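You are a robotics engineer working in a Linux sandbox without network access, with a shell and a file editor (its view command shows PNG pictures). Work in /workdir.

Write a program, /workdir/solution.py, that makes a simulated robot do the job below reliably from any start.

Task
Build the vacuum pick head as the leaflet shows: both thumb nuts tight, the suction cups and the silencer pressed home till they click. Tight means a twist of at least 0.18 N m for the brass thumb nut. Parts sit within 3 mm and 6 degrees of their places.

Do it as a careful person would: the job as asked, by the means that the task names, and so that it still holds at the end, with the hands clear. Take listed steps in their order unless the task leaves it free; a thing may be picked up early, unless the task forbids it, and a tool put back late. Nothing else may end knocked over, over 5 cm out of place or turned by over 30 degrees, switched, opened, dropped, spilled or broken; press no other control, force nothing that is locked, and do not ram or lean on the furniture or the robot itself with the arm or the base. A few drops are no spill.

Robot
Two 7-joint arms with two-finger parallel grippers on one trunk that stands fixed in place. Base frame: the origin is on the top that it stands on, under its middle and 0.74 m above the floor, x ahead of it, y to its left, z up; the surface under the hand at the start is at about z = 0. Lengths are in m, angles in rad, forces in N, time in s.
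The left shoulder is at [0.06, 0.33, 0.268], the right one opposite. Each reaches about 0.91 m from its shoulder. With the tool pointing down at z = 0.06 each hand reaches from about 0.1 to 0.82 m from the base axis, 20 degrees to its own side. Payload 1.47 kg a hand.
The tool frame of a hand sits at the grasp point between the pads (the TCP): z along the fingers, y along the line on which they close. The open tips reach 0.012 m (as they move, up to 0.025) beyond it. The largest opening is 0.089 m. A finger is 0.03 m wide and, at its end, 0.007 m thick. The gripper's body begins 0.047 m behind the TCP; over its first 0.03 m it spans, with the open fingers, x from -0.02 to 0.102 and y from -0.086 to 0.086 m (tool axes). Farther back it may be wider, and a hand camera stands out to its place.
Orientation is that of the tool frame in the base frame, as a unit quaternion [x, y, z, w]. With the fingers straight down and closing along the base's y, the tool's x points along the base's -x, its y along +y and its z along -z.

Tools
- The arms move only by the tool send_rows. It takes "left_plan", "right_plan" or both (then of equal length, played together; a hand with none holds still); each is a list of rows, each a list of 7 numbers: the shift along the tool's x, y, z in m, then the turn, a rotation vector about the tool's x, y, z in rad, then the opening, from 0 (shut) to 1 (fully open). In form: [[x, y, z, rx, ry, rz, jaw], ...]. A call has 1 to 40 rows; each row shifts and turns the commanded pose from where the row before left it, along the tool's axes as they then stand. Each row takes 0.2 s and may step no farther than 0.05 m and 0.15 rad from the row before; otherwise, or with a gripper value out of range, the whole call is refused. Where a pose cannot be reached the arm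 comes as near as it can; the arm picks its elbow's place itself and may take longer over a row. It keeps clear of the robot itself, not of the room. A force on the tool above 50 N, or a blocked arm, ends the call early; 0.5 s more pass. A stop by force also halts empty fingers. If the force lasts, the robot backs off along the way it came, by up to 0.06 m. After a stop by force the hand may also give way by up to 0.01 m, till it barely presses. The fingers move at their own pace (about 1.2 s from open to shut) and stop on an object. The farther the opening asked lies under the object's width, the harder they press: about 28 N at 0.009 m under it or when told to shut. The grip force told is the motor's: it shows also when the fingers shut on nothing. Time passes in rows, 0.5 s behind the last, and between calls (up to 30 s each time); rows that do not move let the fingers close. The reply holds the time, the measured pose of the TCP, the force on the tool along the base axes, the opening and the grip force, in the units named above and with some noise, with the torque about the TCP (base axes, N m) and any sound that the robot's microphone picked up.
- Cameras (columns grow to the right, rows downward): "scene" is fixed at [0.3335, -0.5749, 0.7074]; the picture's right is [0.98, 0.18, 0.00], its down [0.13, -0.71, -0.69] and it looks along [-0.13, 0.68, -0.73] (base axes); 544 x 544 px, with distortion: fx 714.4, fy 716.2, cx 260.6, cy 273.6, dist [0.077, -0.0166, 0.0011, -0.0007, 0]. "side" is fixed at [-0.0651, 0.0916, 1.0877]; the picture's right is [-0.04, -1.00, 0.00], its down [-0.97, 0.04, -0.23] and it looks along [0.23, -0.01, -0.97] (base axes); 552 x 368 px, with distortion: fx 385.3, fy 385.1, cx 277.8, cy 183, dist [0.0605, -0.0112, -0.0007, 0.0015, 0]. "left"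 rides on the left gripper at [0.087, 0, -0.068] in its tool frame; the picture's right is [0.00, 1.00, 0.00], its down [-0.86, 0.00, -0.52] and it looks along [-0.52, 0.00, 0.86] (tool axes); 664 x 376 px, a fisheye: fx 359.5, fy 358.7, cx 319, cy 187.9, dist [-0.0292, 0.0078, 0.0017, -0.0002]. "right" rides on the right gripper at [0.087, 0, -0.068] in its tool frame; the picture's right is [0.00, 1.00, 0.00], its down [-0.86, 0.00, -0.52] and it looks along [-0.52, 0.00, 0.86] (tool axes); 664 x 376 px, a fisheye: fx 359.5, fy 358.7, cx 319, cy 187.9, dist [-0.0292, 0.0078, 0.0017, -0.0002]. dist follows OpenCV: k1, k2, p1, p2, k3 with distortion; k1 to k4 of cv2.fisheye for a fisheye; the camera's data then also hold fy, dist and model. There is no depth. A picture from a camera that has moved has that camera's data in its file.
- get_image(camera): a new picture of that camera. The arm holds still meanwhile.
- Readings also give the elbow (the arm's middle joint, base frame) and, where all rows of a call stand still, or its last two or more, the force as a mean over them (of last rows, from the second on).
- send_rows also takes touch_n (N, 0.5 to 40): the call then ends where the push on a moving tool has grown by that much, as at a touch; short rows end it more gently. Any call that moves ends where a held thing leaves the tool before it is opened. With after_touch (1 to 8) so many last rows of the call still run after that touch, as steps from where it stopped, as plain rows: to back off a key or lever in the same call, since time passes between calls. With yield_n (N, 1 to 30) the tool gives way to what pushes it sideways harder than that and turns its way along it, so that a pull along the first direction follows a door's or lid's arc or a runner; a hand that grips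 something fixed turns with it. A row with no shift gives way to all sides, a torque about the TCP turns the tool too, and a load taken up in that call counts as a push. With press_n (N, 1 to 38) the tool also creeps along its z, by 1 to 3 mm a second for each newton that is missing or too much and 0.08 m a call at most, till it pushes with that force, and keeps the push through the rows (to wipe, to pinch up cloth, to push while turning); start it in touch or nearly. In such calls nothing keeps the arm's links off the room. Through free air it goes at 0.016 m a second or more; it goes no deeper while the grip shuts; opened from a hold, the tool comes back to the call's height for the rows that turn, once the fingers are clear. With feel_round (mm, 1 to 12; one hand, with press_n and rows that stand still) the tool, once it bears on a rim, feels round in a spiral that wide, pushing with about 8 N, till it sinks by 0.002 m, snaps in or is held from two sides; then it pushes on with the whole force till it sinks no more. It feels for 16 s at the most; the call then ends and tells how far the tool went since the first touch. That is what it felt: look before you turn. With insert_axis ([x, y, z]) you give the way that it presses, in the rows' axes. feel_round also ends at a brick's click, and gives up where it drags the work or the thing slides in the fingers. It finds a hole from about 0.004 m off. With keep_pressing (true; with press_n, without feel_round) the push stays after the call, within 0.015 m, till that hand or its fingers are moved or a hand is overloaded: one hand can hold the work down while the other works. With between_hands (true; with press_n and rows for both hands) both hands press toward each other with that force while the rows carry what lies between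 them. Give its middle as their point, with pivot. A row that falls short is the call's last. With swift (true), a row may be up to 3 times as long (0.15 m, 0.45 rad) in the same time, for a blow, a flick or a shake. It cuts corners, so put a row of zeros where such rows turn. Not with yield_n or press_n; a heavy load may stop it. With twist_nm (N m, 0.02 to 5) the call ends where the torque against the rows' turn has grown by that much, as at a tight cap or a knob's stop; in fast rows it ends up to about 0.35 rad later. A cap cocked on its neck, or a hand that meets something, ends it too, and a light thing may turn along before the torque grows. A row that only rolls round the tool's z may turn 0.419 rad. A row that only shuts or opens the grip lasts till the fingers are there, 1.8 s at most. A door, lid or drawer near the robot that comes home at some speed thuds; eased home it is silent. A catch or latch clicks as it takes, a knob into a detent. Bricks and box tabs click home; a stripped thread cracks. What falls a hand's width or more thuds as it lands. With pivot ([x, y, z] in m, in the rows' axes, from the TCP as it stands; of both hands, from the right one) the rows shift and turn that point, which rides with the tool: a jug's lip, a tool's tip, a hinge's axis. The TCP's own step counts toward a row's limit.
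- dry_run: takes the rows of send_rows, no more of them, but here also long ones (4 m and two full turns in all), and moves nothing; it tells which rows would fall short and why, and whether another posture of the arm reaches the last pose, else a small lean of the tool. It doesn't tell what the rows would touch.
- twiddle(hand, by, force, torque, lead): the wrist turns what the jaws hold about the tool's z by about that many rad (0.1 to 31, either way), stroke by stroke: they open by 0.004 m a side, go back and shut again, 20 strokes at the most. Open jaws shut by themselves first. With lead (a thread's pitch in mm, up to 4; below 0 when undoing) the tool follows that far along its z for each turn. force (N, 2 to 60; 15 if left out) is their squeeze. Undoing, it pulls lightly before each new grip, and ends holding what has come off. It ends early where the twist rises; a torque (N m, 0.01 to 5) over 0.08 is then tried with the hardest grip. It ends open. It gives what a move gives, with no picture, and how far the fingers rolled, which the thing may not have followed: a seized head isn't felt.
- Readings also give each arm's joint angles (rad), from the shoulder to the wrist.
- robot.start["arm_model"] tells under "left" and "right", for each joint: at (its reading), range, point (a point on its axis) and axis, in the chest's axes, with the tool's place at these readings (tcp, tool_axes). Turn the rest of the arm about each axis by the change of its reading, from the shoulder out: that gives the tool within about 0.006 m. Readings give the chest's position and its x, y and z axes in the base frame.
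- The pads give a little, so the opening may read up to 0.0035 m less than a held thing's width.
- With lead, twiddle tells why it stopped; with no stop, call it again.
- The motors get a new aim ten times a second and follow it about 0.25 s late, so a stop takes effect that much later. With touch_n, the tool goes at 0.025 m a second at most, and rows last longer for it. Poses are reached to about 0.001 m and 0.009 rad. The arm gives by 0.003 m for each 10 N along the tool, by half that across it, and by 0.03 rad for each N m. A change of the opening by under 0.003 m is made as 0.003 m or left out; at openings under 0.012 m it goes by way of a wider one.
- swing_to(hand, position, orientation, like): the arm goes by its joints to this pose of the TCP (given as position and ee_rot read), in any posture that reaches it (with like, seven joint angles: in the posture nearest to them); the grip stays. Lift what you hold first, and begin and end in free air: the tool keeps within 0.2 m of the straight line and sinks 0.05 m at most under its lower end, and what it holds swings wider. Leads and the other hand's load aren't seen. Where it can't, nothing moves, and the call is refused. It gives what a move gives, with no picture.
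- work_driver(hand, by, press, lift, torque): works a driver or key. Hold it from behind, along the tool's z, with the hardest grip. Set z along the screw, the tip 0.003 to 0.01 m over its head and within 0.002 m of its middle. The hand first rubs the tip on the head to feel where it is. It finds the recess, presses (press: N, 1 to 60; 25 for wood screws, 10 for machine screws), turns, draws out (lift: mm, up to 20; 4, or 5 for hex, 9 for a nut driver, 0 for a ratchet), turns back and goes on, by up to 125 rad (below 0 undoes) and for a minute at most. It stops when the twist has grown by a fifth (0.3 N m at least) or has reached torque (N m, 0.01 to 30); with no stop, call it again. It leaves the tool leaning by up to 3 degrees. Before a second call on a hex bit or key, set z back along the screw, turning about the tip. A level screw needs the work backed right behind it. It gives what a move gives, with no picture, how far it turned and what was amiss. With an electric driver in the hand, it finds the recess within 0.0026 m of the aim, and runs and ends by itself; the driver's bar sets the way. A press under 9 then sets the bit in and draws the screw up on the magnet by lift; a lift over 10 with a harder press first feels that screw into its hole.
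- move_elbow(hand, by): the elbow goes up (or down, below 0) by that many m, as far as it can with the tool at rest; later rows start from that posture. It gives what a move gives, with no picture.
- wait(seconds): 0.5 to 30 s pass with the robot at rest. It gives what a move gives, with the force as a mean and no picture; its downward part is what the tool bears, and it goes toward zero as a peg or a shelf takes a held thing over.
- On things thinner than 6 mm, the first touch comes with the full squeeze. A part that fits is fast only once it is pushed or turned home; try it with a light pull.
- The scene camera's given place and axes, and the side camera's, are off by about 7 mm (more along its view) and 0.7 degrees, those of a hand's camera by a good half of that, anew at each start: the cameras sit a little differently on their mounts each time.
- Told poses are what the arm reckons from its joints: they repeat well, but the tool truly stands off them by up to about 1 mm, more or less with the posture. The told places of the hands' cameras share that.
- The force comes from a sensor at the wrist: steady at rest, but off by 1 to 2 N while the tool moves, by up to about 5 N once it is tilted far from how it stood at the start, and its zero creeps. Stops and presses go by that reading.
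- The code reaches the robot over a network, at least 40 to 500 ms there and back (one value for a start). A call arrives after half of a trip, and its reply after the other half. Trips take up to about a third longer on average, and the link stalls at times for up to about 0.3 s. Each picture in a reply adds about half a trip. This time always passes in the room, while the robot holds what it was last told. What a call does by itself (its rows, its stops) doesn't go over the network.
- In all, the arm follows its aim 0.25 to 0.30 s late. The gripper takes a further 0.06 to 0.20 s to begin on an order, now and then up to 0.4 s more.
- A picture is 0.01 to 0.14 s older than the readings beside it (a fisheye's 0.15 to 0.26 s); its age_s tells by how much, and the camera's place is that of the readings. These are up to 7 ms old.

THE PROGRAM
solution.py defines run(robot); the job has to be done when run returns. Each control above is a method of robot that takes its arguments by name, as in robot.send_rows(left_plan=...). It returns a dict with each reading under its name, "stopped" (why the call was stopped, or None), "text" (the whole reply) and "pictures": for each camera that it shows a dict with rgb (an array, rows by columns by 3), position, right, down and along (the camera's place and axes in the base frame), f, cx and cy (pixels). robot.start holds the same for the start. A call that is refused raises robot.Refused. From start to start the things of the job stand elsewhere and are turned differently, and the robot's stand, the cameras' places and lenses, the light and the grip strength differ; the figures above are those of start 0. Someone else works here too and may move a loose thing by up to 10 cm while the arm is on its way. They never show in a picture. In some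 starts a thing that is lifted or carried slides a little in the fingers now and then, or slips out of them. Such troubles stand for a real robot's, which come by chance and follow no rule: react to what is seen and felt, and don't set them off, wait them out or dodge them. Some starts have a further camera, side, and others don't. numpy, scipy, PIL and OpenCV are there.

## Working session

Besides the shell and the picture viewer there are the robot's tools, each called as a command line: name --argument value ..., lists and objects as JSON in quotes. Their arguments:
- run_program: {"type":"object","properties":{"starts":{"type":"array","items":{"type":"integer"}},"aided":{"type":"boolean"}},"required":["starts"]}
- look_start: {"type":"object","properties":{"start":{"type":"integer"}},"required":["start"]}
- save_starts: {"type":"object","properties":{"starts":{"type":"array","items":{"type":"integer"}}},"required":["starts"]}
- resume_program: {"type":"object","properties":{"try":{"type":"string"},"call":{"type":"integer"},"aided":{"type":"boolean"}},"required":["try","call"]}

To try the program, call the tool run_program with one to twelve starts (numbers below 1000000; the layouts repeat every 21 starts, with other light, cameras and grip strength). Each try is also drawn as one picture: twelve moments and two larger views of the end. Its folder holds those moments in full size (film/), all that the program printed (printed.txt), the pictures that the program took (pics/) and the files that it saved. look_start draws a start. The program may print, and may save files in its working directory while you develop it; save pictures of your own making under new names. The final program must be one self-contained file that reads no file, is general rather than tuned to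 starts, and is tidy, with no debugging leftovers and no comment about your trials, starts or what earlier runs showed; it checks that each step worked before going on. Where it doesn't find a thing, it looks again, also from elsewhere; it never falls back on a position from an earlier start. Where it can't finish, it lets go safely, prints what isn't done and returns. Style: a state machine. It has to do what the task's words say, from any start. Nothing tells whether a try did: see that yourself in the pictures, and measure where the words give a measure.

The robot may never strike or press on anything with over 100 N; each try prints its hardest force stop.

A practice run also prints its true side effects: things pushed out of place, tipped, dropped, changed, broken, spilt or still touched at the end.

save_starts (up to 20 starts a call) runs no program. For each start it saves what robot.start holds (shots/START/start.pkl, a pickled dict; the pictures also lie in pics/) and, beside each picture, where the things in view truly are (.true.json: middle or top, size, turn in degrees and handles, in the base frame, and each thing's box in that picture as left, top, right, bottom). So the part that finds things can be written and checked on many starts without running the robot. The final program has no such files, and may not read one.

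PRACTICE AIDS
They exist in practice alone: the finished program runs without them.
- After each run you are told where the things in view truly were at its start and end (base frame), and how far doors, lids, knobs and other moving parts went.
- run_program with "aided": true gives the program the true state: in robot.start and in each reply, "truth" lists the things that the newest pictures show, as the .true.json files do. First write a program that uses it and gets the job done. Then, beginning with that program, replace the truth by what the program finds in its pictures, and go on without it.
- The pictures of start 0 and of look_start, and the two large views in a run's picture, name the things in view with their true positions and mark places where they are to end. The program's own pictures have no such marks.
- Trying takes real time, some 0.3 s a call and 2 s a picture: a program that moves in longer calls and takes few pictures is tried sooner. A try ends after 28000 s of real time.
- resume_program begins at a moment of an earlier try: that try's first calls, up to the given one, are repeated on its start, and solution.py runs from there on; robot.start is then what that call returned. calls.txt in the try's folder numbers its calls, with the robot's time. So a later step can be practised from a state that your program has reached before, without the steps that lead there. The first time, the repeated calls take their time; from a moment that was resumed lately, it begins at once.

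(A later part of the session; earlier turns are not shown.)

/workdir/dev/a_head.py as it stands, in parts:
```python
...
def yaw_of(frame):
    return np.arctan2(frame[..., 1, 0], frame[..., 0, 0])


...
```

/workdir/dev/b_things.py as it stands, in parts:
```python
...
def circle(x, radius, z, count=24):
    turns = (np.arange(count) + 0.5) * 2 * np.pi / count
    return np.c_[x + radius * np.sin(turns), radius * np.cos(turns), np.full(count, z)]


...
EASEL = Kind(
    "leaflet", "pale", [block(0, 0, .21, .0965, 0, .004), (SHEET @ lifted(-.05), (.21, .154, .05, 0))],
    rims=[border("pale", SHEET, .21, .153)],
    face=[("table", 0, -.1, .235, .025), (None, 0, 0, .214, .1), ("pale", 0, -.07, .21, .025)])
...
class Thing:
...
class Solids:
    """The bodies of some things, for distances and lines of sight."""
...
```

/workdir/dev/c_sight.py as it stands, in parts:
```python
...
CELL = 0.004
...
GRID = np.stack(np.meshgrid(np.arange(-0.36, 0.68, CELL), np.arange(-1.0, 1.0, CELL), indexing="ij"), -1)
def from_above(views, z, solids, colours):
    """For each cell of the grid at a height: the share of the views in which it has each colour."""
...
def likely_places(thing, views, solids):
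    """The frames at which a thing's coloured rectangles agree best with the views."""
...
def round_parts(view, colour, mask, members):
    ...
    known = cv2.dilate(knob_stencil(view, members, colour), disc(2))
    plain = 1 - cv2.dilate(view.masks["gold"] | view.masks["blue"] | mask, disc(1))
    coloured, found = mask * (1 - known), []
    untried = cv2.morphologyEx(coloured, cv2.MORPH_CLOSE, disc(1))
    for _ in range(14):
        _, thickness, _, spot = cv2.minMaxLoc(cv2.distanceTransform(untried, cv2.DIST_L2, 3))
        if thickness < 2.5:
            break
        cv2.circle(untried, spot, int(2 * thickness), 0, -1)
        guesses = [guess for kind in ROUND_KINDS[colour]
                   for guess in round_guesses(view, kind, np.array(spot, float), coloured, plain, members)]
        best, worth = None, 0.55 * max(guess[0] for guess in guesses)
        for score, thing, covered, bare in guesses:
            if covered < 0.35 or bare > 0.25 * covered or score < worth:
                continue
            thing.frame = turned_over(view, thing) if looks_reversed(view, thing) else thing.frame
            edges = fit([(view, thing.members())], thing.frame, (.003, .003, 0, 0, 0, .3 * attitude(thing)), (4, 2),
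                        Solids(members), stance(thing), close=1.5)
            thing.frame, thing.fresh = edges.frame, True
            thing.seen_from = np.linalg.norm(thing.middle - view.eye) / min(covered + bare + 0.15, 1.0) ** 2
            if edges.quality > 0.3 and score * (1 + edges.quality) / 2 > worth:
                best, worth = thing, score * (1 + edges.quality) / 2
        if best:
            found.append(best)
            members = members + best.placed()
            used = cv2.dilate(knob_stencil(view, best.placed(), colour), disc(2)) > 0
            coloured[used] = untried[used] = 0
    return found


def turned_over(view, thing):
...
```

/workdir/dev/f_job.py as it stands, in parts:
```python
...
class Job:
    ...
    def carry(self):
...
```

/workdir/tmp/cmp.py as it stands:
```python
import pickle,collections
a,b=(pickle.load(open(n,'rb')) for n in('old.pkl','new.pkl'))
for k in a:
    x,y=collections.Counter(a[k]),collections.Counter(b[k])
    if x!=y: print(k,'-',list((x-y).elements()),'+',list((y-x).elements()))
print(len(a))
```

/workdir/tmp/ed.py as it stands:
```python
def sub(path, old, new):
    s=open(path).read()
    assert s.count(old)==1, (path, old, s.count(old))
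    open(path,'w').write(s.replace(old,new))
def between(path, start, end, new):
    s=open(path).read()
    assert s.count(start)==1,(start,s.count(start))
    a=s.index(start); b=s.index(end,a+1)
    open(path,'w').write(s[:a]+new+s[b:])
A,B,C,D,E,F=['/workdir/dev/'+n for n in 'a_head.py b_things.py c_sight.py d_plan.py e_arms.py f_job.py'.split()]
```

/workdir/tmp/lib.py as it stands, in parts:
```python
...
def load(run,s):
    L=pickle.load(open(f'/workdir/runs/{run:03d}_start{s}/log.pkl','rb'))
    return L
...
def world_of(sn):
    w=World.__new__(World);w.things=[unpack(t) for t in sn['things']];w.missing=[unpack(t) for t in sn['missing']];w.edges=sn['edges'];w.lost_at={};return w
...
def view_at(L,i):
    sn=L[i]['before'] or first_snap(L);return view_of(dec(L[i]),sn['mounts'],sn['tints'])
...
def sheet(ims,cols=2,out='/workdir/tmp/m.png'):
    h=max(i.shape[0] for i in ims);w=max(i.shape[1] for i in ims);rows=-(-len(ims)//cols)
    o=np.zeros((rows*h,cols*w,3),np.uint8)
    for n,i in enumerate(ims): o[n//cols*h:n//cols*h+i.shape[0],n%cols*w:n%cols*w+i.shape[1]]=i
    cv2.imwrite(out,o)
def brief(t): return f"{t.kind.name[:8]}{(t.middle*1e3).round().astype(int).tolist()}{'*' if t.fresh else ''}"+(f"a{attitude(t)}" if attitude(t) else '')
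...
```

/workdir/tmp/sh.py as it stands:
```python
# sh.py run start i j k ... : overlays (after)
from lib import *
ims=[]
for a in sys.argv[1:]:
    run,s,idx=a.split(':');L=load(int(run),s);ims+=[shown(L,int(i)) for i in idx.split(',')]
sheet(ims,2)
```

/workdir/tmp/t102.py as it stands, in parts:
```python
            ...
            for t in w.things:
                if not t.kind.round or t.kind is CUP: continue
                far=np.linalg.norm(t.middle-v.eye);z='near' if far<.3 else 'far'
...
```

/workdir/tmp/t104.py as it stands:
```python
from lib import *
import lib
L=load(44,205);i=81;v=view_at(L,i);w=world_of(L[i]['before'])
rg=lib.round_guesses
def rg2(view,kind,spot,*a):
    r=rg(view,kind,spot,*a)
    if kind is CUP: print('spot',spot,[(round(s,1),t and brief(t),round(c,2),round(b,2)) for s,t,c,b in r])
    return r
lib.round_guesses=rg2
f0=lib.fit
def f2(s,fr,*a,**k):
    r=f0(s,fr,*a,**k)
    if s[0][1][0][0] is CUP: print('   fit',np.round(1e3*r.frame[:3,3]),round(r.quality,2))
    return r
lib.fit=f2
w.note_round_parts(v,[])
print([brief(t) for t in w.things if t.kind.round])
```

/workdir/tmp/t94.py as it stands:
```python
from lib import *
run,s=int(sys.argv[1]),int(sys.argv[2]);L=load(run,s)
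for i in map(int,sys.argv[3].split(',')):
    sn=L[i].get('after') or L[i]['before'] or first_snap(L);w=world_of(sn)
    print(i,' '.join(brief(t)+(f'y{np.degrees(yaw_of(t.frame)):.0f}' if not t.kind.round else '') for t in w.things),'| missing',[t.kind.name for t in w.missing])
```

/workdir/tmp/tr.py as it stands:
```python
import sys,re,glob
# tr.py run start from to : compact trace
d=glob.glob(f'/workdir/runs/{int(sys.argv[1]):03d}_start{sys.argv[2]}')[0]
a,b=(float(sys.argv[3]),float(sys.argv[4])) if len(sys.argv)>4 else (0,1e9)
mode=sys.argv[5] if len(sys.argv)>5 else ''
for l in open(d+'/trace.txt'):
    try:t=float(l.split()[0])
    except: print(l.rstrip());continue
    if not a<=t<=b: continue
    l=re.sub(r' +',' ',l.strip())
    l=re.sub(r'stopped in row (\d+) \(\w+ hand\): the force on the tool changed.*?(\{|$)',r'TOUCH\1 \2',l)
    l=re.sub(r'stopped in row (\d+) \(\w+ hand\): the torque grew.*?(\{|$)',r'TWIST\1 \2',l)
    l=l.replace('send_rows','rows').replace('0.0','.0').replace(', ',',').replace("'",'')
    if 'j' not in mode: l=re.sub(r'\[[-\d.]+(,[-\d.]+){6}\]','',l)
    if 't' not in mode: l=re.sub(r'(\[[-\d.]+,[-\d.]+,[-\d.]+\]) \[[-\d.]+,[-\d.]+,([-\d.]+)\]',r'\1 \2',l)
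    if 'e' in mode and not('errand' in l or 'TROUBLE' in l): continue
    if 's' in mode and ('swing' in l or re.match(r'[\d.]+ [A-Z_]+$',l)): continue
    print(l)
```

```bash
cd /workdir/tmp && export OMP_NUM_THREADS=1 && sed -i 's/if not t.kind.round or t.kind is CUP: continue/if not t.kind.round: continue/; s/(i%2 and s not in(.200.,.19.))/(i%2 and int(s)%21!=16)/' t102.py && ARGS="44:205,210,215 39:200,195 37:184 33:171 30:163,170 18:121" && python t102.py old.pkl $ARGS && python - <<'EOF'
from ed import *
sub(C,'''        cv2.circle(untried, spot, int(2 * thickness), 0, -1)
        guesses''','''        guesses''')
sub(C,'''            coloured[used] = untried[used] = 0
''','''            coloured[used] = untried[used] = 0
        else:
            cv2.circle(untried, spot, int(2 * thickness), 0, -1)
''')
EOF
python t104.py; python t102.py new.pkl $ARGS; python cmp.py
```

```text
spot [326.  70.] [(np.float64(1164.0), 'suction [212, -717, 12]', np.float64(0.92), np.float64(0.04)), (np.float64(1300.1), 'suction [220, -716, 8]a1', np.float64(0.93), np.float64(0.03))]
   fit [ 211. -717.   -0.] 0.47
   fit [ 208. -716.    8.] 0.23
spot [326.  67.] [(np.float64(724.0), 'suction [230, -716, 12]', np.float64(0.58), np.float64(0.04)), (np.float64(666.8), 'suction [222, -716, 8]a1', np.float64(0.48), np.float64(0.04))]
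   fit [ 228. -716.   25.] 0.97
['silencer[58, -497, 19]', 'suction [211, -717, 12]*', 'suction [228, -716, 12]*a2']
('44', '205', 13) - [] + [('near', 'sucti', 'ok')]
('44', '205', 15) - [] + [('near', 'sucti', 'ok')]
('44', '205', 17) - [] + [('near', 'sucti', 'ok')]
('44', '205', 66) - [] + [('near', 'sucti', 'ok')]
('44', '205', 81) - [] + [('near', 'sucti', 'ok')]
('37', '184', 13) - [] + [('near', 'sucti', 'ok')]
('37', '184', 16) - [] + [('near', 'sucti', 'ok')]
('37', '184', 26) - [] + [('near', 'sucti', 'ok')]
('37', '184', 27) - [] + [('far', 'sucti', 'att')]
('37', '184', 44) - [] + [('near', 'sucti', 'ok')]
('37', '184', 45) - [] + [('near', 'sucti', 'ok')]
('37', '184', 55) - [] + [('far', 'sucti', 'att')]
('37', '184', 56) - [] + [('far', 'sucti', 'att')]
('37', '184', 57) - [] + [('far', 'sucti', 'att')]
('30', '163', 50) - [] + [('near', 'sucti', 'ok')]
('30', '163', 51) - [] + [('near', 'sucti', 'ok')]
('18', '121', 40) - [] + [('near', 'sucti', 'ok')]
464
```

```bash
cd /workdir/tmp && export OMP_NUM_THREADS=1 && cat t82.py && python - <<'EOF'
from lib import *
for run,s in((44,208),(37,187),(30,166),(44,215),(44,216)):
    L=load(run,s)
    T={tuple(t['centre']):t['yaw'] for l in L for t in l['truth'] or [] if 'leaflet' in t['name']}
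    sn=next(l['before'] for l in L if l['before'] and l.get('after'))
    print(run,s,T,[brief(t) for t in world_of(sn).things if t.kind is EASEL])
EOF
python sh.py 44:208:0,1,2,3,4,5,6,7
```

```text
# easel regression: t82.py part nparts
from lib import *
import json
dirs=sorted(d for d in glob.glob('/workdir/runs/0*_start*') if os.path.exists(d+'/log.pkl') and int(d.split('/')[-1][:3])>=11)
seen=set()
for d in dirs:
    run,s=d.split('/')[-1].split('_start')
    if s in seen: continue
    try:
        L=load(int(run),s);k=next(i for i,l in enumerate(L) if l['before'])
        if k<8: continue
    except Exception as x: continue
    seen.add(s)
    if len(seen)%int(sys.argv[2])!=int(sys.argv[1]): continue
    T=[t for t in truth_of(L) if 'leaf' in t['name']]
    if len(sys.argv)>3 and T and T[0]['centre'][0]>0: continue
    views=[view_at(L,i) for i in range(k-8,k)];th=Thing(EASEL,np.eye(4));no=Solids([])
    fits=sorted((fit_flat(th,f,views,no,(12,8,4,3)) for f in likely_places(th,views,no)),key=lambda f:-f.quality*(f.shown>.2))
    o=f"{run} {s} L{int(s)%21} "
    if T:
        c=T[0]['centre'];r=fit_flat(th,flat(*c[:2],rad(T[0]['yaw'])),views,no,(12,8,4,3))
        o+=f"true {c[:2]} {T[0]['yaw']} q{r.quality:.2f} s{r.shown:.2f} | "
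        e=np.linalg.norm(fits[0].frame[:2,3]-c[:2]);o+=f"best q{fits[0].quality:.2f} s{fits[0].shown:.2f} e{1e3*e:.0f} "
        o+=f"wrong {max([f.quality for f in fits if np.linalg.norm(f.frame[:2,3]-c[:2])>.03 and f.shown>.2],default=0):.2f}"
    else: o+=f"no truth {fits[0].frame[:2,3].round(3)} q{fits[0].quality:.2f}"
    print(o,flush=True)
44 208 {(-0.163, 0.142, 0.133): 90.0} []
37 187 {(-0.163, 0.142, 0.133): 90.0} ['leaflet[-164, 143, 2]*']
30 166 {(-0.163, 0.142, 0.133): 90.0} []
44 215 {(-0.176, 0.167, 0.133): 85.0} ['leaflet[-179, 168, 2]*']
44 216 {(-0.184, -0.136, 0.133): 87.0} ['leaflet[-185, -135, 2]*']
```

View /workdir/tmp/m.png

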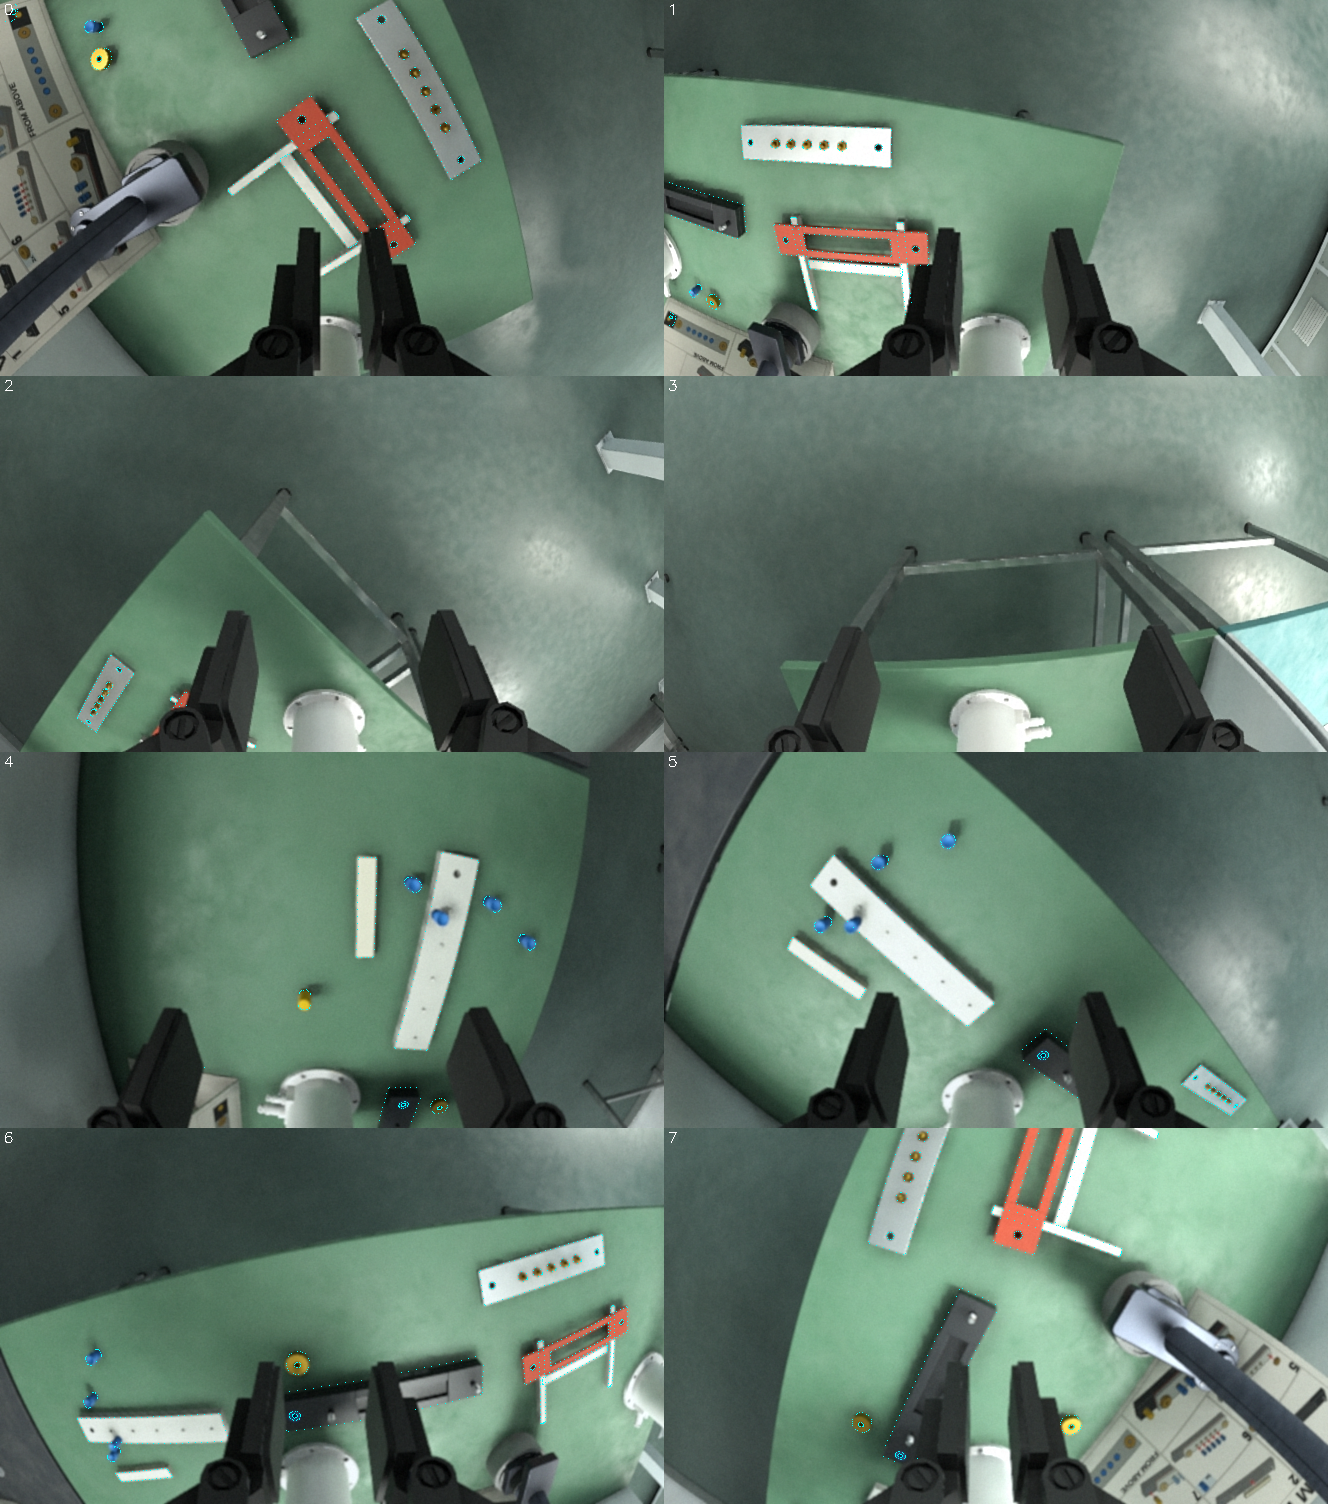

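```bash
cd /workdir/tmp && export OMP_NUM_THREADS=1 && python t94.py 44 208 24,25,26,28,32,40,55,56 | cut -c1-700; python tr.py 044 208 0 2000 e | cut -c1-150 | head -50; grep -n "EASEL\|BOARD" ../dev/b_things.py
```

```text
24 gasket[201, -106, 16]y100 manifold[190, 215, 11]y90 cup plat[327, -41, 3]y97 plate re[157, -113, 7]y100 thumb nu[-9, 185, 8] silencer[25, 516, 19] suction [317, 614, 13] thumb nu[260, 317, 8] peg boar[185, 576, 8]*y87 filter[88, 633, 7]*y96 suction [137, 670, 12]* suction [173, 637, 28]* suction [247, 659, 12]* | missing ['leaflet']
25 gasket[201, -106, 16]y100 manifold[190, 215, 11]y90 cup plat[327, -41, 3]y97 plate re[157, -113, 7]y100 thumb nu[-9, 185, 8] silencer[25, 516, 19] thumb nu[260, 317, 8] peg boar[185, 576, 8]y87 filter[88, 633, 7]y96 suction [137, 670, 12] suction [173, 637, 28] suction [247, 659, 12] suction [317, 614, 12]* | missing ['leaflet']
26 gasket[201, -106, 16]y100 manifold[190, 215, 11]y90 cup plat[327, -41, 3]y97 plate re[157, -113, 7]y100 silencer[25, 516, 19] thumb nu[260, 317, 8] peg boar[185, 576, 8]y87 filter[88, 633, 7]y96 suction [137, 670, 12] suction [173, 637, 28] suction [247, 659, 12] suction [317, 614, 12] thumb nu[-8, 186, 8]* thumb nu[-150, 370, 8]* silencer[-155, 388, 8]*a1 suction [3, 231, 12]* suction [-228, -13, 12]* suction [-215, 39, 8]*a1 | missing ['leaflet']
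28 gasket[201, -106, 16]y100 plate re[157, -113, 7]y100 silencer[25, 516, 19] thumb nu[260, 317, 8] peg boar[185, 576, 8]y87 filter[88, 633, 7]y96 suction [137, 670, 12] suction [173, 637, 28] suction [247, 659, 12] suction [317, 614, 12] suction [-228, -13, 12] suction [-215, 39, 8]a1 thumb nu[-8, 187, 8] thumb nu[-150, 370, 8] silencer[-155, 388, 8]a1 cup plat[325, -40, 4]*y97 suction [3, 231, 12]* | missing ['leaflet']
32 silencer[25, 516, 19] thumb nu[260, 317, 8] suction [317, 614, 12] suction [-228, -13, 12] thumb nu[-8, 187, 8] suction [3, 231, 12] peg boar[185, 576, 8]y87 suction [137, 670, 12] suction [172, 637, 28] suction [247, 659, 12] cup plat[327, -41, 4]y97 gasket[201, -104, 16]*y100 plate re[158, -111, 7]*y100 manifold[261, 163, 12]*y60 silencer[-183, 147, 8]*a1 thumb nu[-155, 83, 14]*a1 | missing ['leaflet']
40 suction [317, 614, 12] thumb nu[-8, 187, 8] suction [3, 231, 12] peg boar[185, 576, 8]y87 suction [137, 670, 12] suction [172, 637, 28] suction [247, 659, 12] silencer[-311, 66, 8]a1 plate re[158, -113, 7]y100 manifold[262, 161, 12]y60 silencer[25, 515, 19] silencer[-183, 147, 8]a1 thumb nu[-155, 83, 14]a1 | missing ['leaflet']
55 suction [137, 670, 12] suction [172, 637, 28] silencer[-311, 66, 8]a1 plate re[157, -113, 7]y100 thumb nu[-153, 71, 14]a1 thumb nu[-150, 372, 8] peg boar[186, 576, 8]y87 silencer[27, 515, 19] suction [247, 659, 12] manifold[262, 162, 12]*y60 | missing ['leaflet']
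56 silencer[-311, 66, 8]a1 plate re[157, -113, 7]y100 thumb nu[-153, 71, 14]a1 thumb nu[-150, 372, 8] manifold[262, 162, 12]y60 peg boar[186, 576, 8]*y87 silencer[26, 516, 19]* suction [247, 659, 12]* suction [172, 637, 28]* suction [137, 670, 12]* | missing ['leaflet']
47.8 TROUBLE SURVEY the leaflet,which the arms must keep clear of,does not show
97.3 TROUBLE SURVEY the leaflet,which the arms must keep clear of,does not show
173.5 errand left manifold att 0 -> aside cost 2.1 open .064 lean -15 [0.1902 0.2108 .0305] [0.2600 0.1600 .0000] cpu 1.1
180.3 errand left manifold att 0 -> aside cost 1.5 open .064 lean -15 [0.1898 0.2109 .0311] [0.2600 0.1600 .0000] cpu 1.2
207.5 errand left filter att 0 -> filter in its pocket cost 1.9 open .038 lean 0 [.0876 0.6334 .0281] [0.2466 0.1390 .0144] cpu 1.7
215.9 errand left filter att 0 -> filter in its pocket cost 1.7 open .038 lean 0 [.0872 0.6336 .0280] [0.2466 0.1390 .0144] cpu 0.5
244.8 errand left gasket att 0 -> gasket over the studs cost 1.8 open .064 lean 0 [0.2009 -0.1042 .0291] [0.2488 0.1416 .0241] cpu 0.7
251.7 errand left gasket att 0 -> gasket over the studs cost 1.6 open .064 lean 0 [0.2007 -0.1052 .0285] [0.2488 0.1416 .0241] cpu 0.7
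290.4 errand left cup plate att 0 -> cup plate over the studs cost 1.7 open .064 lean 0 [0.3266 -.0405 .0223] [0.2499 0.1400 .0278] cpu 1.2
295.2 errand left cup plate att 0 -> cup plate over the studs cost 1.6 open .064 lean 0 [0.3269 -.0402 .0223] [0.2499 0.1400 .0278] cpu 1.0
316.3 errand left thumb nut att 0 -> aside cost 1.9 open .044 lean -15 [0.2644 0.3152 .0299] [0.3200 0.1000 .0000] cpu 4.4
325.8 errand left thumb nut att 0 -> aside cost 1.3 open .044 lean -15 [0.2642 0.3159 .0299] [0.3200 0.4000 .0000] cpu 4.4
348.4 errand left thumb nut att 0 -> thumb nut 1 tight cost 1.2 open .044 lean 0 [0.3206 0.4010 .0319] [0.2016 .0553 .0360] cpu 0.3
446.3 errand left thumb nut att 0 -> aside cost 2.7 open .044 lean -15 [-.0105 0.1826 .0299] [0.3200 0.1000 .0000] cpu 3.6
457.9 errand left thumb nut att 0 -> aside cost 2.6 open .044 lean -15 [-.0103 0.1824 .0299] [0.2800 .0200 .0000] cpu 2.9
482.5 errand left thumb nut att 0 -> thumb nut 2 tight cost 1.1 open .044 lean 0 [0.2802 .0206 .0319] [0.2998 0.2225 .0360] cpu 0.2
485.7 errand left thumb nut att 0 -> thumb nut 2 tight cost 0.9 open .044 lean 0 [0.2801 .0205 .0319] [0.2991 0.2230 .0357] cpu 0.2
593.2 errand left suction cup att 0 -> suction cup 1 clicked home cost 2.1 open .031 lean -30 [-.0003 0.2255 .0344] [0.2248 .0968 .0398] cpu 0.4
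601.6 errand left suction cup att 0 -> suction cup 1 clicked home cost 1.7 open .031 lean -30 [.0001 0.2255 .0344] [0.2248 .0968 .0398] cpu 0.3
628.3 errand left suction cup att 0 -> suction cup 2 clicked home cost 1.4 open .031 lean 0 [0.3171 0.6137 .0361] [0.2371 0.1191 .0400] cpu 0.5
633.7 errand left suction cup att 0 -> suction cup 2 clicked home cost 1.2 open .031 lean 0 [0.3170 0.6139 .0361] [0.2371 0.1191 .0400] cpu 0.3
661.6 errand left suction cup att 0 -> suction cup 3 clicked home cost 1.5 open .031 lean 0 [0.1716 0.6374 .0521] [0.2498 0.1404 .0398] cpu 0.4
667.0 errand left suction cup att 0 -> suction cup 3 clicked home cost 1.4 open .031 lean 0 [0.1721 0.6368 .0516] [0.2498 0.1404 .0398] cpu 0.3
673.1 TROUBLE GRASP the fingers shut on .0000 m instead of the suction cup
678.2 errand left suction cup att 0 -> suction cup 3 clicked home cost 2.0 open .031 lean 0 [0.1856 0.6743 .0567] [0.2498 0.1404 .0398] cpu 1.0
682.8 errand left suction cup att 0 -> suction cup 3 clicked home cost 1.4 open .031 lean 0 [0.1862 0.6750 .0520] [0.2498 0.1404 .0398] cpu 0.3
713.0 errand left suction cup att 0 -> suction cup 4 clicked home cost 1.3 open .031 lean 0 [0.2468 0.6582 .0361] [0.2622 0.1623 .0397] cpu 0.3
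718.1 errand left suction cup att 0 -> suction cup 4 clicked home cost 1.1 open .031 lean 0 [0.2469 0.6587 .0361] [0.2622 0.1623 .0397] cpu 0.3
743.3 errand left suction cup att 0 -> suction cup 5 clicked home cost 1.4 open .031 lean 0 [0.1375 0.6698 .0361] [0.2744 0.1840 .0398] cpu 0.3
748.7 errand left suction cup att 0 -> suction cup 5 clicked home cost 1.3 open .031 lean 0 [0.1370 0.6697 .0361] [0.2744 0.1840 .0398] cpu 0.3
774.3 errand left silencer att 0 -> silencer clicked home cost 1.5 open .031 lean -15 [.0265 0.5196 .0441] [0.3219 0.2674 .0155] cpu 0.2
779.6 errand left silencer att 0 -> silencer clicked home cost 1.2 open .031 lean -15 [.0262 0.5194 .0441] [0.3219 0.2674 .0155] cpu 0.1
126:BOARD = Kind(
136:EASEL = Kind(
145:FLAT_KINDS = (EASEL, GASKET, MANIFOLD, PLATE, BOARD, REST, FILTER)
```

```bash
cd /workdir && cat dev/b_things.py | sed -n 1,200p
```

```text
# ------------------------------------------------------------------ things
# A thing's frame lies in the middle of its underside, with x along its length.

STUDS, MIDDLE, PORT = (-0.1215, 0.0725), -0.0245, 0.1215
BARBS = (-0.05, -0.025, 0.0, 0.025, 0.05)


def block(x, y, half_x, half_y, low, high, corner=0.0):
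    """A box with round corners: its pose, and its half sizes with the corners' radius."""
    return pose((x, y, (low + high) / 2)), (half_x, half_y, (high - low) / 2, corner)


def pillar(x, radius, low, high):
    return block(x, 0, radius, radius, low, high, radius)


def circle(x, radius, z, count=24):
    turns = (np.arange(count) + 0.5) * 2 * np.pi / count
    return np.c_[x + radius * np.sin(turns), radius * np.cos(turns), np.full(count, z)]


def lathe(x, profile):
    """Points on a turned shape, from pairs of height and radius."""
    return np.vstack([circle(x, radius, z) for z, radius in profile])


@dataclass
class Rim:
    """Edges across which a colour's channel falls; where a side shows, they lie lower by sink."""
    colour: str
    points: np.ndarray
    along: np.ndarray
    outward: np.ndarray
    sink: float = 0.0
    side: float = 0.0  # 1 if it shows only from above, -1 if only from below


def border(colour, frame, half_x, half_y, hole=False, sink=0.0):
    """The rim of a rectangle that lies in a frame's xy plane."""
    rows = []
    for axis, length, offset in ((0, half_x, half_y), (1, half_y, half_x)):
        along, outward = np.eye(3)[axis], np.eye(3)[1 - axis]
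        steps = np.linspace(-1, 1, int(np.clip(length / 0.004, 5, 26))) * (length - 0.002)
        rows += [(step * along + side * offset * outward, along, side * outward)
                 for side in (1, -1) for step in steps]
    points, along, outward = np.swapaxes(rows, 0, 1) @ frame[:3, :3].T
    return Rim(colour, points + frame[:3, 3], along, -outward if hole else outward, sink)


def bore(colour, x, radius, z, side=1):
    outward = circle(0, 1.0, 0.0, 12)
    return Rim(colour, outward * radius + [x, 0, z], np.cross(UP, outward), -outward, side=side)


def patches(colour, *boxes):
    """Rectangles (x, y, half sizes) of one colour with bare table round them, as seen from above."""
    return [(paint, x, y, half_x + grow, half_y + grow)
            for paint, grow in (("table", 0.013), (None, 0.004), (colour, -0.001))
            for x, y, half_x, half_y in boxes]


@dataclass(eq=False)
class Kind:
    name: str
    colour: str
    solids: list
    rims: list = ()     # edges to match in pictures
    knobs: list = ()    # colours and point clouds whose outlines are matched
    face: list = ()     # coloured rectangles to search for; round parts have none
    waist: float = 0.0  # height on which the pads are centred
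    levels: list = ()   # heights to which the finger tips may come down, the best first

    def __post_init__(self):
        self.round = not self.face
        for frame, size in self.solids[:1]:
            self.half_length, self.width, self.top = size[0], 2 * size[1], frame[2, 3] + size[2]


def lifted(z, x=0.0):
    return pose((x, 0, z))


MANIFOLD = Kind(
    "manifold", "dark",
    [block(0, 0, .137, .024, 0, .024)] + [pillar(x, .004, .024, .048) for x in STUDS],
    rims=[border("dark", lifted(.024), .1372, .024, sink=.024), bore("blue", PORT, .0035, .024)],
    knobs=[("blue", circle(PORT, .0075, .024))],
    face=patches("dark", (0, 0, .137, .024)) + [("blue", PORT, 0, .005, .005)], waist=.016, levels=[.006])
BARE_POCKET = Kind("pocket", "dark", [], rims=[border("pale", lifted(.024, MIDDLE), .062, .012, hole=True)])
BARE_STUDS = Kind("studs", "pale", [],
                  knobs=[("pale", lathe(x, [(.036, .0038), (.047, .0038), (.048, .003)])) for x in STUDS])
FILTER = Kind(
    "filter", "pale", [block(0, 0, .061, .011, 0, .013)],
    rims=[border("pale", lifted(.0125), .0607, .0107)],
    face=patches("pale", (0, 0, .061, .011)), waist=.011, levels=[.004])
GASKET = Kind(
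    "gasket", "red", [block(0, 0, .113, .024, 0, .004)],
    rims=[border("pale", lifted(.004), .113, .024), border("pale", lifted(.004), .064, .0131, hole=True),
          bore("pale", -.097, .0045, .004), bore("pale", .097, .0045, .004)],
    face=patches("red", (0, 0, .113, .024)) + [(None, 0, 0, .066, .015)], waist=.002, levels=[-.007, -.001])
PLATE = Kind(
    "cup plate", "pale", [block(0, 0, .113, .024, 0, .008)] + [pillar(x, .005, .008, .02) for x in BARBS],
    rims=[border("pale", lifted(.008), .113, .024),
          bore("pale", -.097, .0045, .008), bore("pale", .097, .0045, .008)],
    knobs=[("gold", np.vstack([circle(0, .006, z, 6)[:, [1, 0, 2]] + [x, 0, 0] for z in (.008, .012)]
                              + [circle(x, .0023, .02, 12)])) for x in BARBS],
    face=patches("pale", (0, 0, .113, .024)) + [("gold", x, 0, .004, .004) for x in BARBS],
    waist=.005, levels=[-.003, .001])
FALLEN = {PLATE: Kind("back", "pale", [], rims=[border("pale", lifted(0), .113, .024)]
                      + [bore("pale", x, .0045, 0, side=-1) for x in (-.097, .097)]),
          FILTER: Kind("edge", "pale", [], rims=[border("pale", pose((0, .011, .0065), (rad(90), 0, 0)), .0607, .0062)])}
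NUT = Kind(
    "thumb nut", "gold", [pillar(0, .014, 0, .016)],
    rims=[bore("pale", 0, .004, .016), bore("pale", 0, .004, 0, side=-1)],
    knobs=[("gold", lathe(0, [(.005, .0138), (.016, .0138)]))], waist=.012, levels=[.003, .008])
CUP = Kind(
    "suction cup", "blue", [pillar(0, .0075, 0, .025)],
    knobs=[("blue", lathe(0, [(0, .0067), (.0137, .0075), (.025, .0075)]))],
    waist=.019, levels=[.006, .012, .017])
SILENCER = Kind(
    "silencer", "gold", [pillar(0, .0076, .008, .039), pillar(0, .004, 0, .008)],
    knobs=[("gold", lathe(0, [(.0125, .0074), (.038, .0074), (.039, .0064)]))],
    waist=.03, levels=[.017, .026])
BOARD = Kind(
    "peg board", "pale", [block(0, 0, .135, .025, 0, .016), block(0, 0, .11, .002, .016, .021)],
    rims=[border("pale", lifted(.016), .135, .025)], face=patches("pale", (0, 0, .135, .025)))
REST = Kind(
    "plate rest", "pale",
    [block(x, 0, .005, .08, 0, .014) for x in (-.078, .078)] + [block(0, 0, .073, .007, 0, .006)],
    rims=[border("pale", lifted(.014, x), .005, .08) for x in (-.078, .078)]
    + [border("pale", lifted(.006), .073, .007)],
    face=patches("pale", (-.078, 0, .005, .08), (.078, 0, .005, .08), (0, 0, .073, .007)))
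SHEET = pose((0, -.018, .133), (rad(59.5), 0, 0))
EASEL = Kind(
    "leaflet", "pale", [block(0, 0, .21, .0965, 0, .004), (SHEET @ lifted(-.05), (.21, .154, .05, 0))],
    rims=[border("pale", SHEET, .21, .153)],
    face=[("table", 0, -.1, .235, .025), (None, 0, 0, .214, .1), ("pale", 0, -.07, .21, .025)])
UNSEEN = Kind("whatever may stand on the table", "pale", [block(0, 0, 1.2, 1.2, 0, .27)])
WALL = Kind("wall", "pale", [block(0, 0, .01, 1.5, 0, .38)])
FOOT = Kind("arm's flange", "pale", [pillar(0, .064, -.01, .037)])
COLUMN = Kind("arm's base", "pale", [pillar(0, .077, .037, .095), pillar(0, .066, .095, .17)])
POST = Kind("post", "dark", [pillar(0, .05, 0, .05), block(-.003, 0, .077, .03, .082, .109, .008)])
FLAT_KINDS = (EASEL, GASKET, MANIFOLD, PLATE, BOARD, REST, FILTER)
PARTS = (MANIFOLD, FILTER, GASKET, PLATE, NUT, CUP, SILENCER)


@dataclass(eq=False)
class Seat:
    """A part's place along the manifold, and the heights of its underside on the way there."""
    name: str
    kind: Kind
    x: float
    entry: float  # where it meets the manifold if it is off centre
    sunk: float   # how deep the hand brings it before it is let go, pressed or turned
    home: float

    @property
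    def place(self):
        return lifted(self.home, self.x)

    def is_home(self, place):
        """Whether a flat part that has this place on the manifold lies all the way down, at both ends."""
        return abs(place[2, 3] - self.home) + abs(place[2, 0]) * 0.86 * self.kind.half_length < 0.0048


SEATS = ([Seat("filter in its pocket", FILTER, MIDDLE, .024, .0205, .0145),
          Seat("gasket over the studs", GASKET, MIDDLE, .048, .032, .024),
          Seat("cup plate over the studs", PLATE, MIDDLE, .048, .032, .028)]
         + [Seat(f"thumb nut {n + 1} tight", NUT, x, .048, .0434, .036) for n, x in enumerate(STUDS)]
         + [Seat(f"suction cup {n + 1} clicked home", CUP, MIDDLE + x, .048, .0402, .0402)
            for n, x in enumerate(BARBS)]
         + [Seat("silencer clicked home", SILENCER, PORT, .024, .017, .016)])


@dataclass(eq=False)
class Thing:
    kind: Kind
    frame: np.ndarray
    seen_from: float = 1.0                       # distance of the best look at it
    fresh: bool = False                          # whether the newest picture placed it
    fitted: dict = field(default_factory=dict)   # seats that are taken, with each part's place

    def members(self):
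        """Its own kind and those of the parts on it, each with its place in the thing's frame."""
        return [(self.kind, np.eye(4))] + [(seat.kind, place) for seat, place in self.fitted.items()]

    def features(self):
        """The members whose edges show in pictures."""
        if fallen(self):
            return [(FALLEN[self.kind], np.eye(4))]
        kinds = {seat.kind for seat in self.fitted}
        bare = [kind for kind, cover in ((BARE_POCKET, FILTER), (BARE_STUDS, GASKET))
                if self.kind is MANIFOLD and cover not in kinds]
        own, *parts = self.members()
        return ([own] + [(kind, np.eye(4)) for kind in bare]
                + [(kind, place) for kind, place in parts if PLATE not in kinds or kind not in (FILTER, GASKET)])

    def placed(self):
```

```bash
cd /workdir/tmp && export OMP_NUM_THREADS=1 && sed -i 's/^dirs=sorted(d for d in glob.glob(.\/workdir\/runs\/0\*_start\*.) if /dirs=sorted(d for d in glob.glob("\/workdir\/runs\/0*_start*") if (len(sys.argv)<4 or int(d.split("start")[-1])%21 in eval(sys.argv[3])) and /' t82.py && sed -i '/if len(sys.argv)>3 and T and T/d' t82.py && (python t82.py 0 2 "(5,6,7,10,12,13,14,19)" > o0.txt 2>&1 & python t82.py 1 2 "(5,6,7,10,12,13,14,19)" > o1.txt 2>&1; wait); cat o0.txt o1.txt | sort -k3,3 | grep -v "true \[0\." | cut -c1-140
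```

```text
011 10 L10 true [-0.132, -0.284] 83.0 q0.92 s0.85 | best q0.94 s0.85 e1 wrong 0.26
023 136 L10 true [-0.132, -0.284] 83.0 q0.97 s0.86 | best q0.97 s0.86 e1 wrong 0.27
027 31 L10 true [-0.132, -0.284] 83.0 q0.97 s0.87 | best q0.97 s0.87 e1 wrong 0.26
028 157 L10 true [-0.132, -0.284] 83.0 q0.98 s0.85 | best q0.98 s0.85 e1 wrong 0.40
033 178 L10 true [-0.132, -0.284] 83.0 q0.72 s0.84 | best q0.72 s0.85 e0 wrong 0.27
039 199 L10 true [-0.132, -0.284] 83.0 q0.98 s0.87 | best q0.98 s0.87 e1 wrong 0.31
012 12 L12 true [-0.15, 0.383] 94.0 q0.98 s0.81 | best q0.98 s0.81 e1 wrong 0.27
023 138 L12 true [-0.15, 0.383] 94.0 q1.00 s0.80 | best q0.99 s0.80 e1 wrong 0.24
030 159 L12 true [-0.15, 0.383] 94.0 q0.98 s0.80 | best q0.98 s0.79 e2 wrong 0.30
033 180 L12 true [-0.15, 0.383] 94.0 q0.72 s0.81 | best q0.72 s0.81 e2 wrong 0.29
039 201 L12 true [-0.15, 0.383] 94.0 q0.98 s0.79 | best q0.98 s0.79 e1 wrong 0.26
015 14 L14 true [-0.169, -0.303] 86.0 q0.82 s0.94 | best q0.82 s0.93 e1 wrong 0.31
023 140 L14 true [-0.169, -0.303] 86.0 q0.95 s0.95 | best q0.95 s0.95 e1 wrong 0.32
030 161 L14 true [-0.168, -0.303] 86.0 q0.83 s0.96 | best q0.84 s0.96 e0 wrong 0.31
033 182 L14 true [-0.168, -0.303] 86.0 q0.85 s0.93 | best q0.85 s0.93 e1 wrong 0.32
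039 203 L14 true [-0.169, -0.303] 86.0 q0.96 s0.91 | best q0.96 s0.91 e1 wrong 0.27
015 19 L19 true [-0.163, 0.142] 90.0 q0.98 s0.81 | best q0.98 s0.81 e1 wrong 0.31
018 124 L19 true [-0.163, 0.142] 90.0 q0.97 s0.85 | best q0.97 s0.86 e1 wrong 0.33
023 145 L19 true [-0.163, 0.142] 90.0 q0.94 s0.77 | best q0.94 s0.77 e1 wrong 0.25
030 166 L19 true [-0.163, 0.142] 90.0 q0.95 s0.84 | best q0.95 s0.84 e2 wrong 0.32
037 187 L19 true [-0.163, 0.142] 90.0 q0.99 s0.86 | best q0.99 s0.86 e2 wrong 0.28
044 208 L19 true [-0.163, 0.142] 90.0 q0.95 s0.84 | best q0.29 s1.34 e454 wrong 0.29
012 5 L5 true [-0.176, 0.167] 85.0 q0.95 s0.86 | best q0.95 s0.86 e1 wrong 0.26
023 131 L5 true [-0.176, 0.167] 85.0 q0.98 s0.86 | best q0.98 s0.86 e0 wrong 0.20
028 152 L5 true [-0.176, 0.167] 85.0 q0.92 s0.84 | best q0.92 s0.84 e1 wrong 0.33
033 173 L5 true [-0.176, 0.167] 85.0 q0.99 s0.86 | best q0.99 s0.86 e1 wrong 0.18
037 194 L5 true [-0.176, 0.167] 85.0 q0.95 s0.89 | best q0.95 s0.89 e1 wrong 0.20
044 215 L5 true [-0.176, 0.167] 85.0 q0.98 s0.86 | best q0.98 s0.86 e3 wrong 0.19
015 6 L6 true [-0.184, -0.136] 87.0 q0.99 s1.04 | best q0.98 s1.05 e1 wrong 0.26
023 132 L6 true [-0.184, -0.136] 87.0 q0.99 s0.96 | best q0.99 s0.96 e1 wrong 0.26
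028 153 L6 true [-0.184, -0.136] 87.0 q0.98 s0.96 | best q0.98 s0.97 e1 wrong 0.46
033 174 L6 true [-0.184, -0.136] 87.0 q0.99 s1.01 | best q0.99 s1.01 e2 wrong 0.41
039 195 L6 true [-0.184, -0.136] 87.0 q0.98 s0.98 | best q0.98 s0.99 e1 wrong 0.29
044 216 L6 true [-0.184, -0.136] 87.0 q0.99 s0.97 | best q0.99 s0.98 e1 wrong 0.32
```

```bash
cd /workdir/tmp && export OMP_NUM_THREADS=1 && cat > t105.py <<'EOF'
from lib import *
ims=[]
for run,s,k in((44,208,24),(44,208,8),(37,187,8),(30,166,8)):
    L=load(run,s);views=[view_at(L,i) for i in range(k-8,k)];th=Thing(EASEL,np.eye(4));no=Solids([])
    sh,seen=from_above(views,EASEL.top,no,['pale','grey','table'])
    im=np.dstack([sh['pale'],sh['table'],sh['grey']])*255
    im=cv2.resize(im.astype(np.uint8),None,fx=1.5,fy=1.5)
    P=likely_places(th,views,no)
    for n,f in enumerate(P):
        c=(carry(f,(0,-.07,0))[:2]-GRID[0,0])/CELL*1.5;cv2.putText(im,str(n),(int(c[1]),int(c[0])),0,.5,(0,255,255))
    print(s,[(np.round(f[:2,3],2).tolist(),round(np.degrees(yaw_of(f)))) for f in P])
    ims.append(im)
sheet(ims,2)
EOF
python t105.py
```

```text
208 [([0.12, 0.5], 90), ([0.25, 0.5], -90), ([0.12, 0.54], 90), ([0.12, 0.62], 90), ([0.12, 0.59], 90), ([0.25, 0.59], -95), ([0.25, 0.54], -90), ([0.25, 0.62], -90), ([0.12, 0.47], 90), ([0.25, 0.47], -90), ([0.12, 0.65], 85), ([0.25, 0.42], -90), ([0.12, 0.44], 90), ([0.12, 0.41], 90)]
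208 [([0.12, 0.5], 90), ([0.25, 0.5], -90), ([0.12, 0.54], 90), ([0.25, 0.54], -90), ([0.12, 0.6], 90), ([0.26, 0.62], -95), ([0.25, 0.58], -95), ([0.12, 0.57], 90), ([0.12, 0.64], 85), ([0.25, 0.47], -90), ([0.12, 0.47], 90), ([0.25, 0.44], -90), ([0.12, 0.44], 90), ([0.25, 0.65], -90)]
187 [([0.12, 0.5], 90), ([0.25, 0.5], -90), ([-0.16, 0.14], 90), ([0.12, 0.54], 90), ([0.12, 0.61], 90), ([0.25, 0.54], -90), ([0.12, 0.58], 90), ([0.25, 0.6], -95), ([0.25, 0.63], -90), ([0.12, 0.64], 85), ([0.12, 0.47], 90), ([0.25, 0.47], -90), ([-0.16, 0.17], 90), ([0.12, 0.44], 90)]
166 [([0.12, 0.5], 90), ([0.25, 0.5], -90), ([0.12, 0.54], 90), ([0.25, 0.54], -90), ([0.12, 0.59], 90), ([0.12, 0.62], 90), ([-0.16, 0.14], 90), ([0.25, 0.63], -90), ([0.25, 0.6], -90), ([0.12, 0.47], 90), ([0.25, 0.47], -90), ([-0.16, 0.18], 90), ([0.25, 0.43], -90), ([0.12, 0.66], 85)]
```

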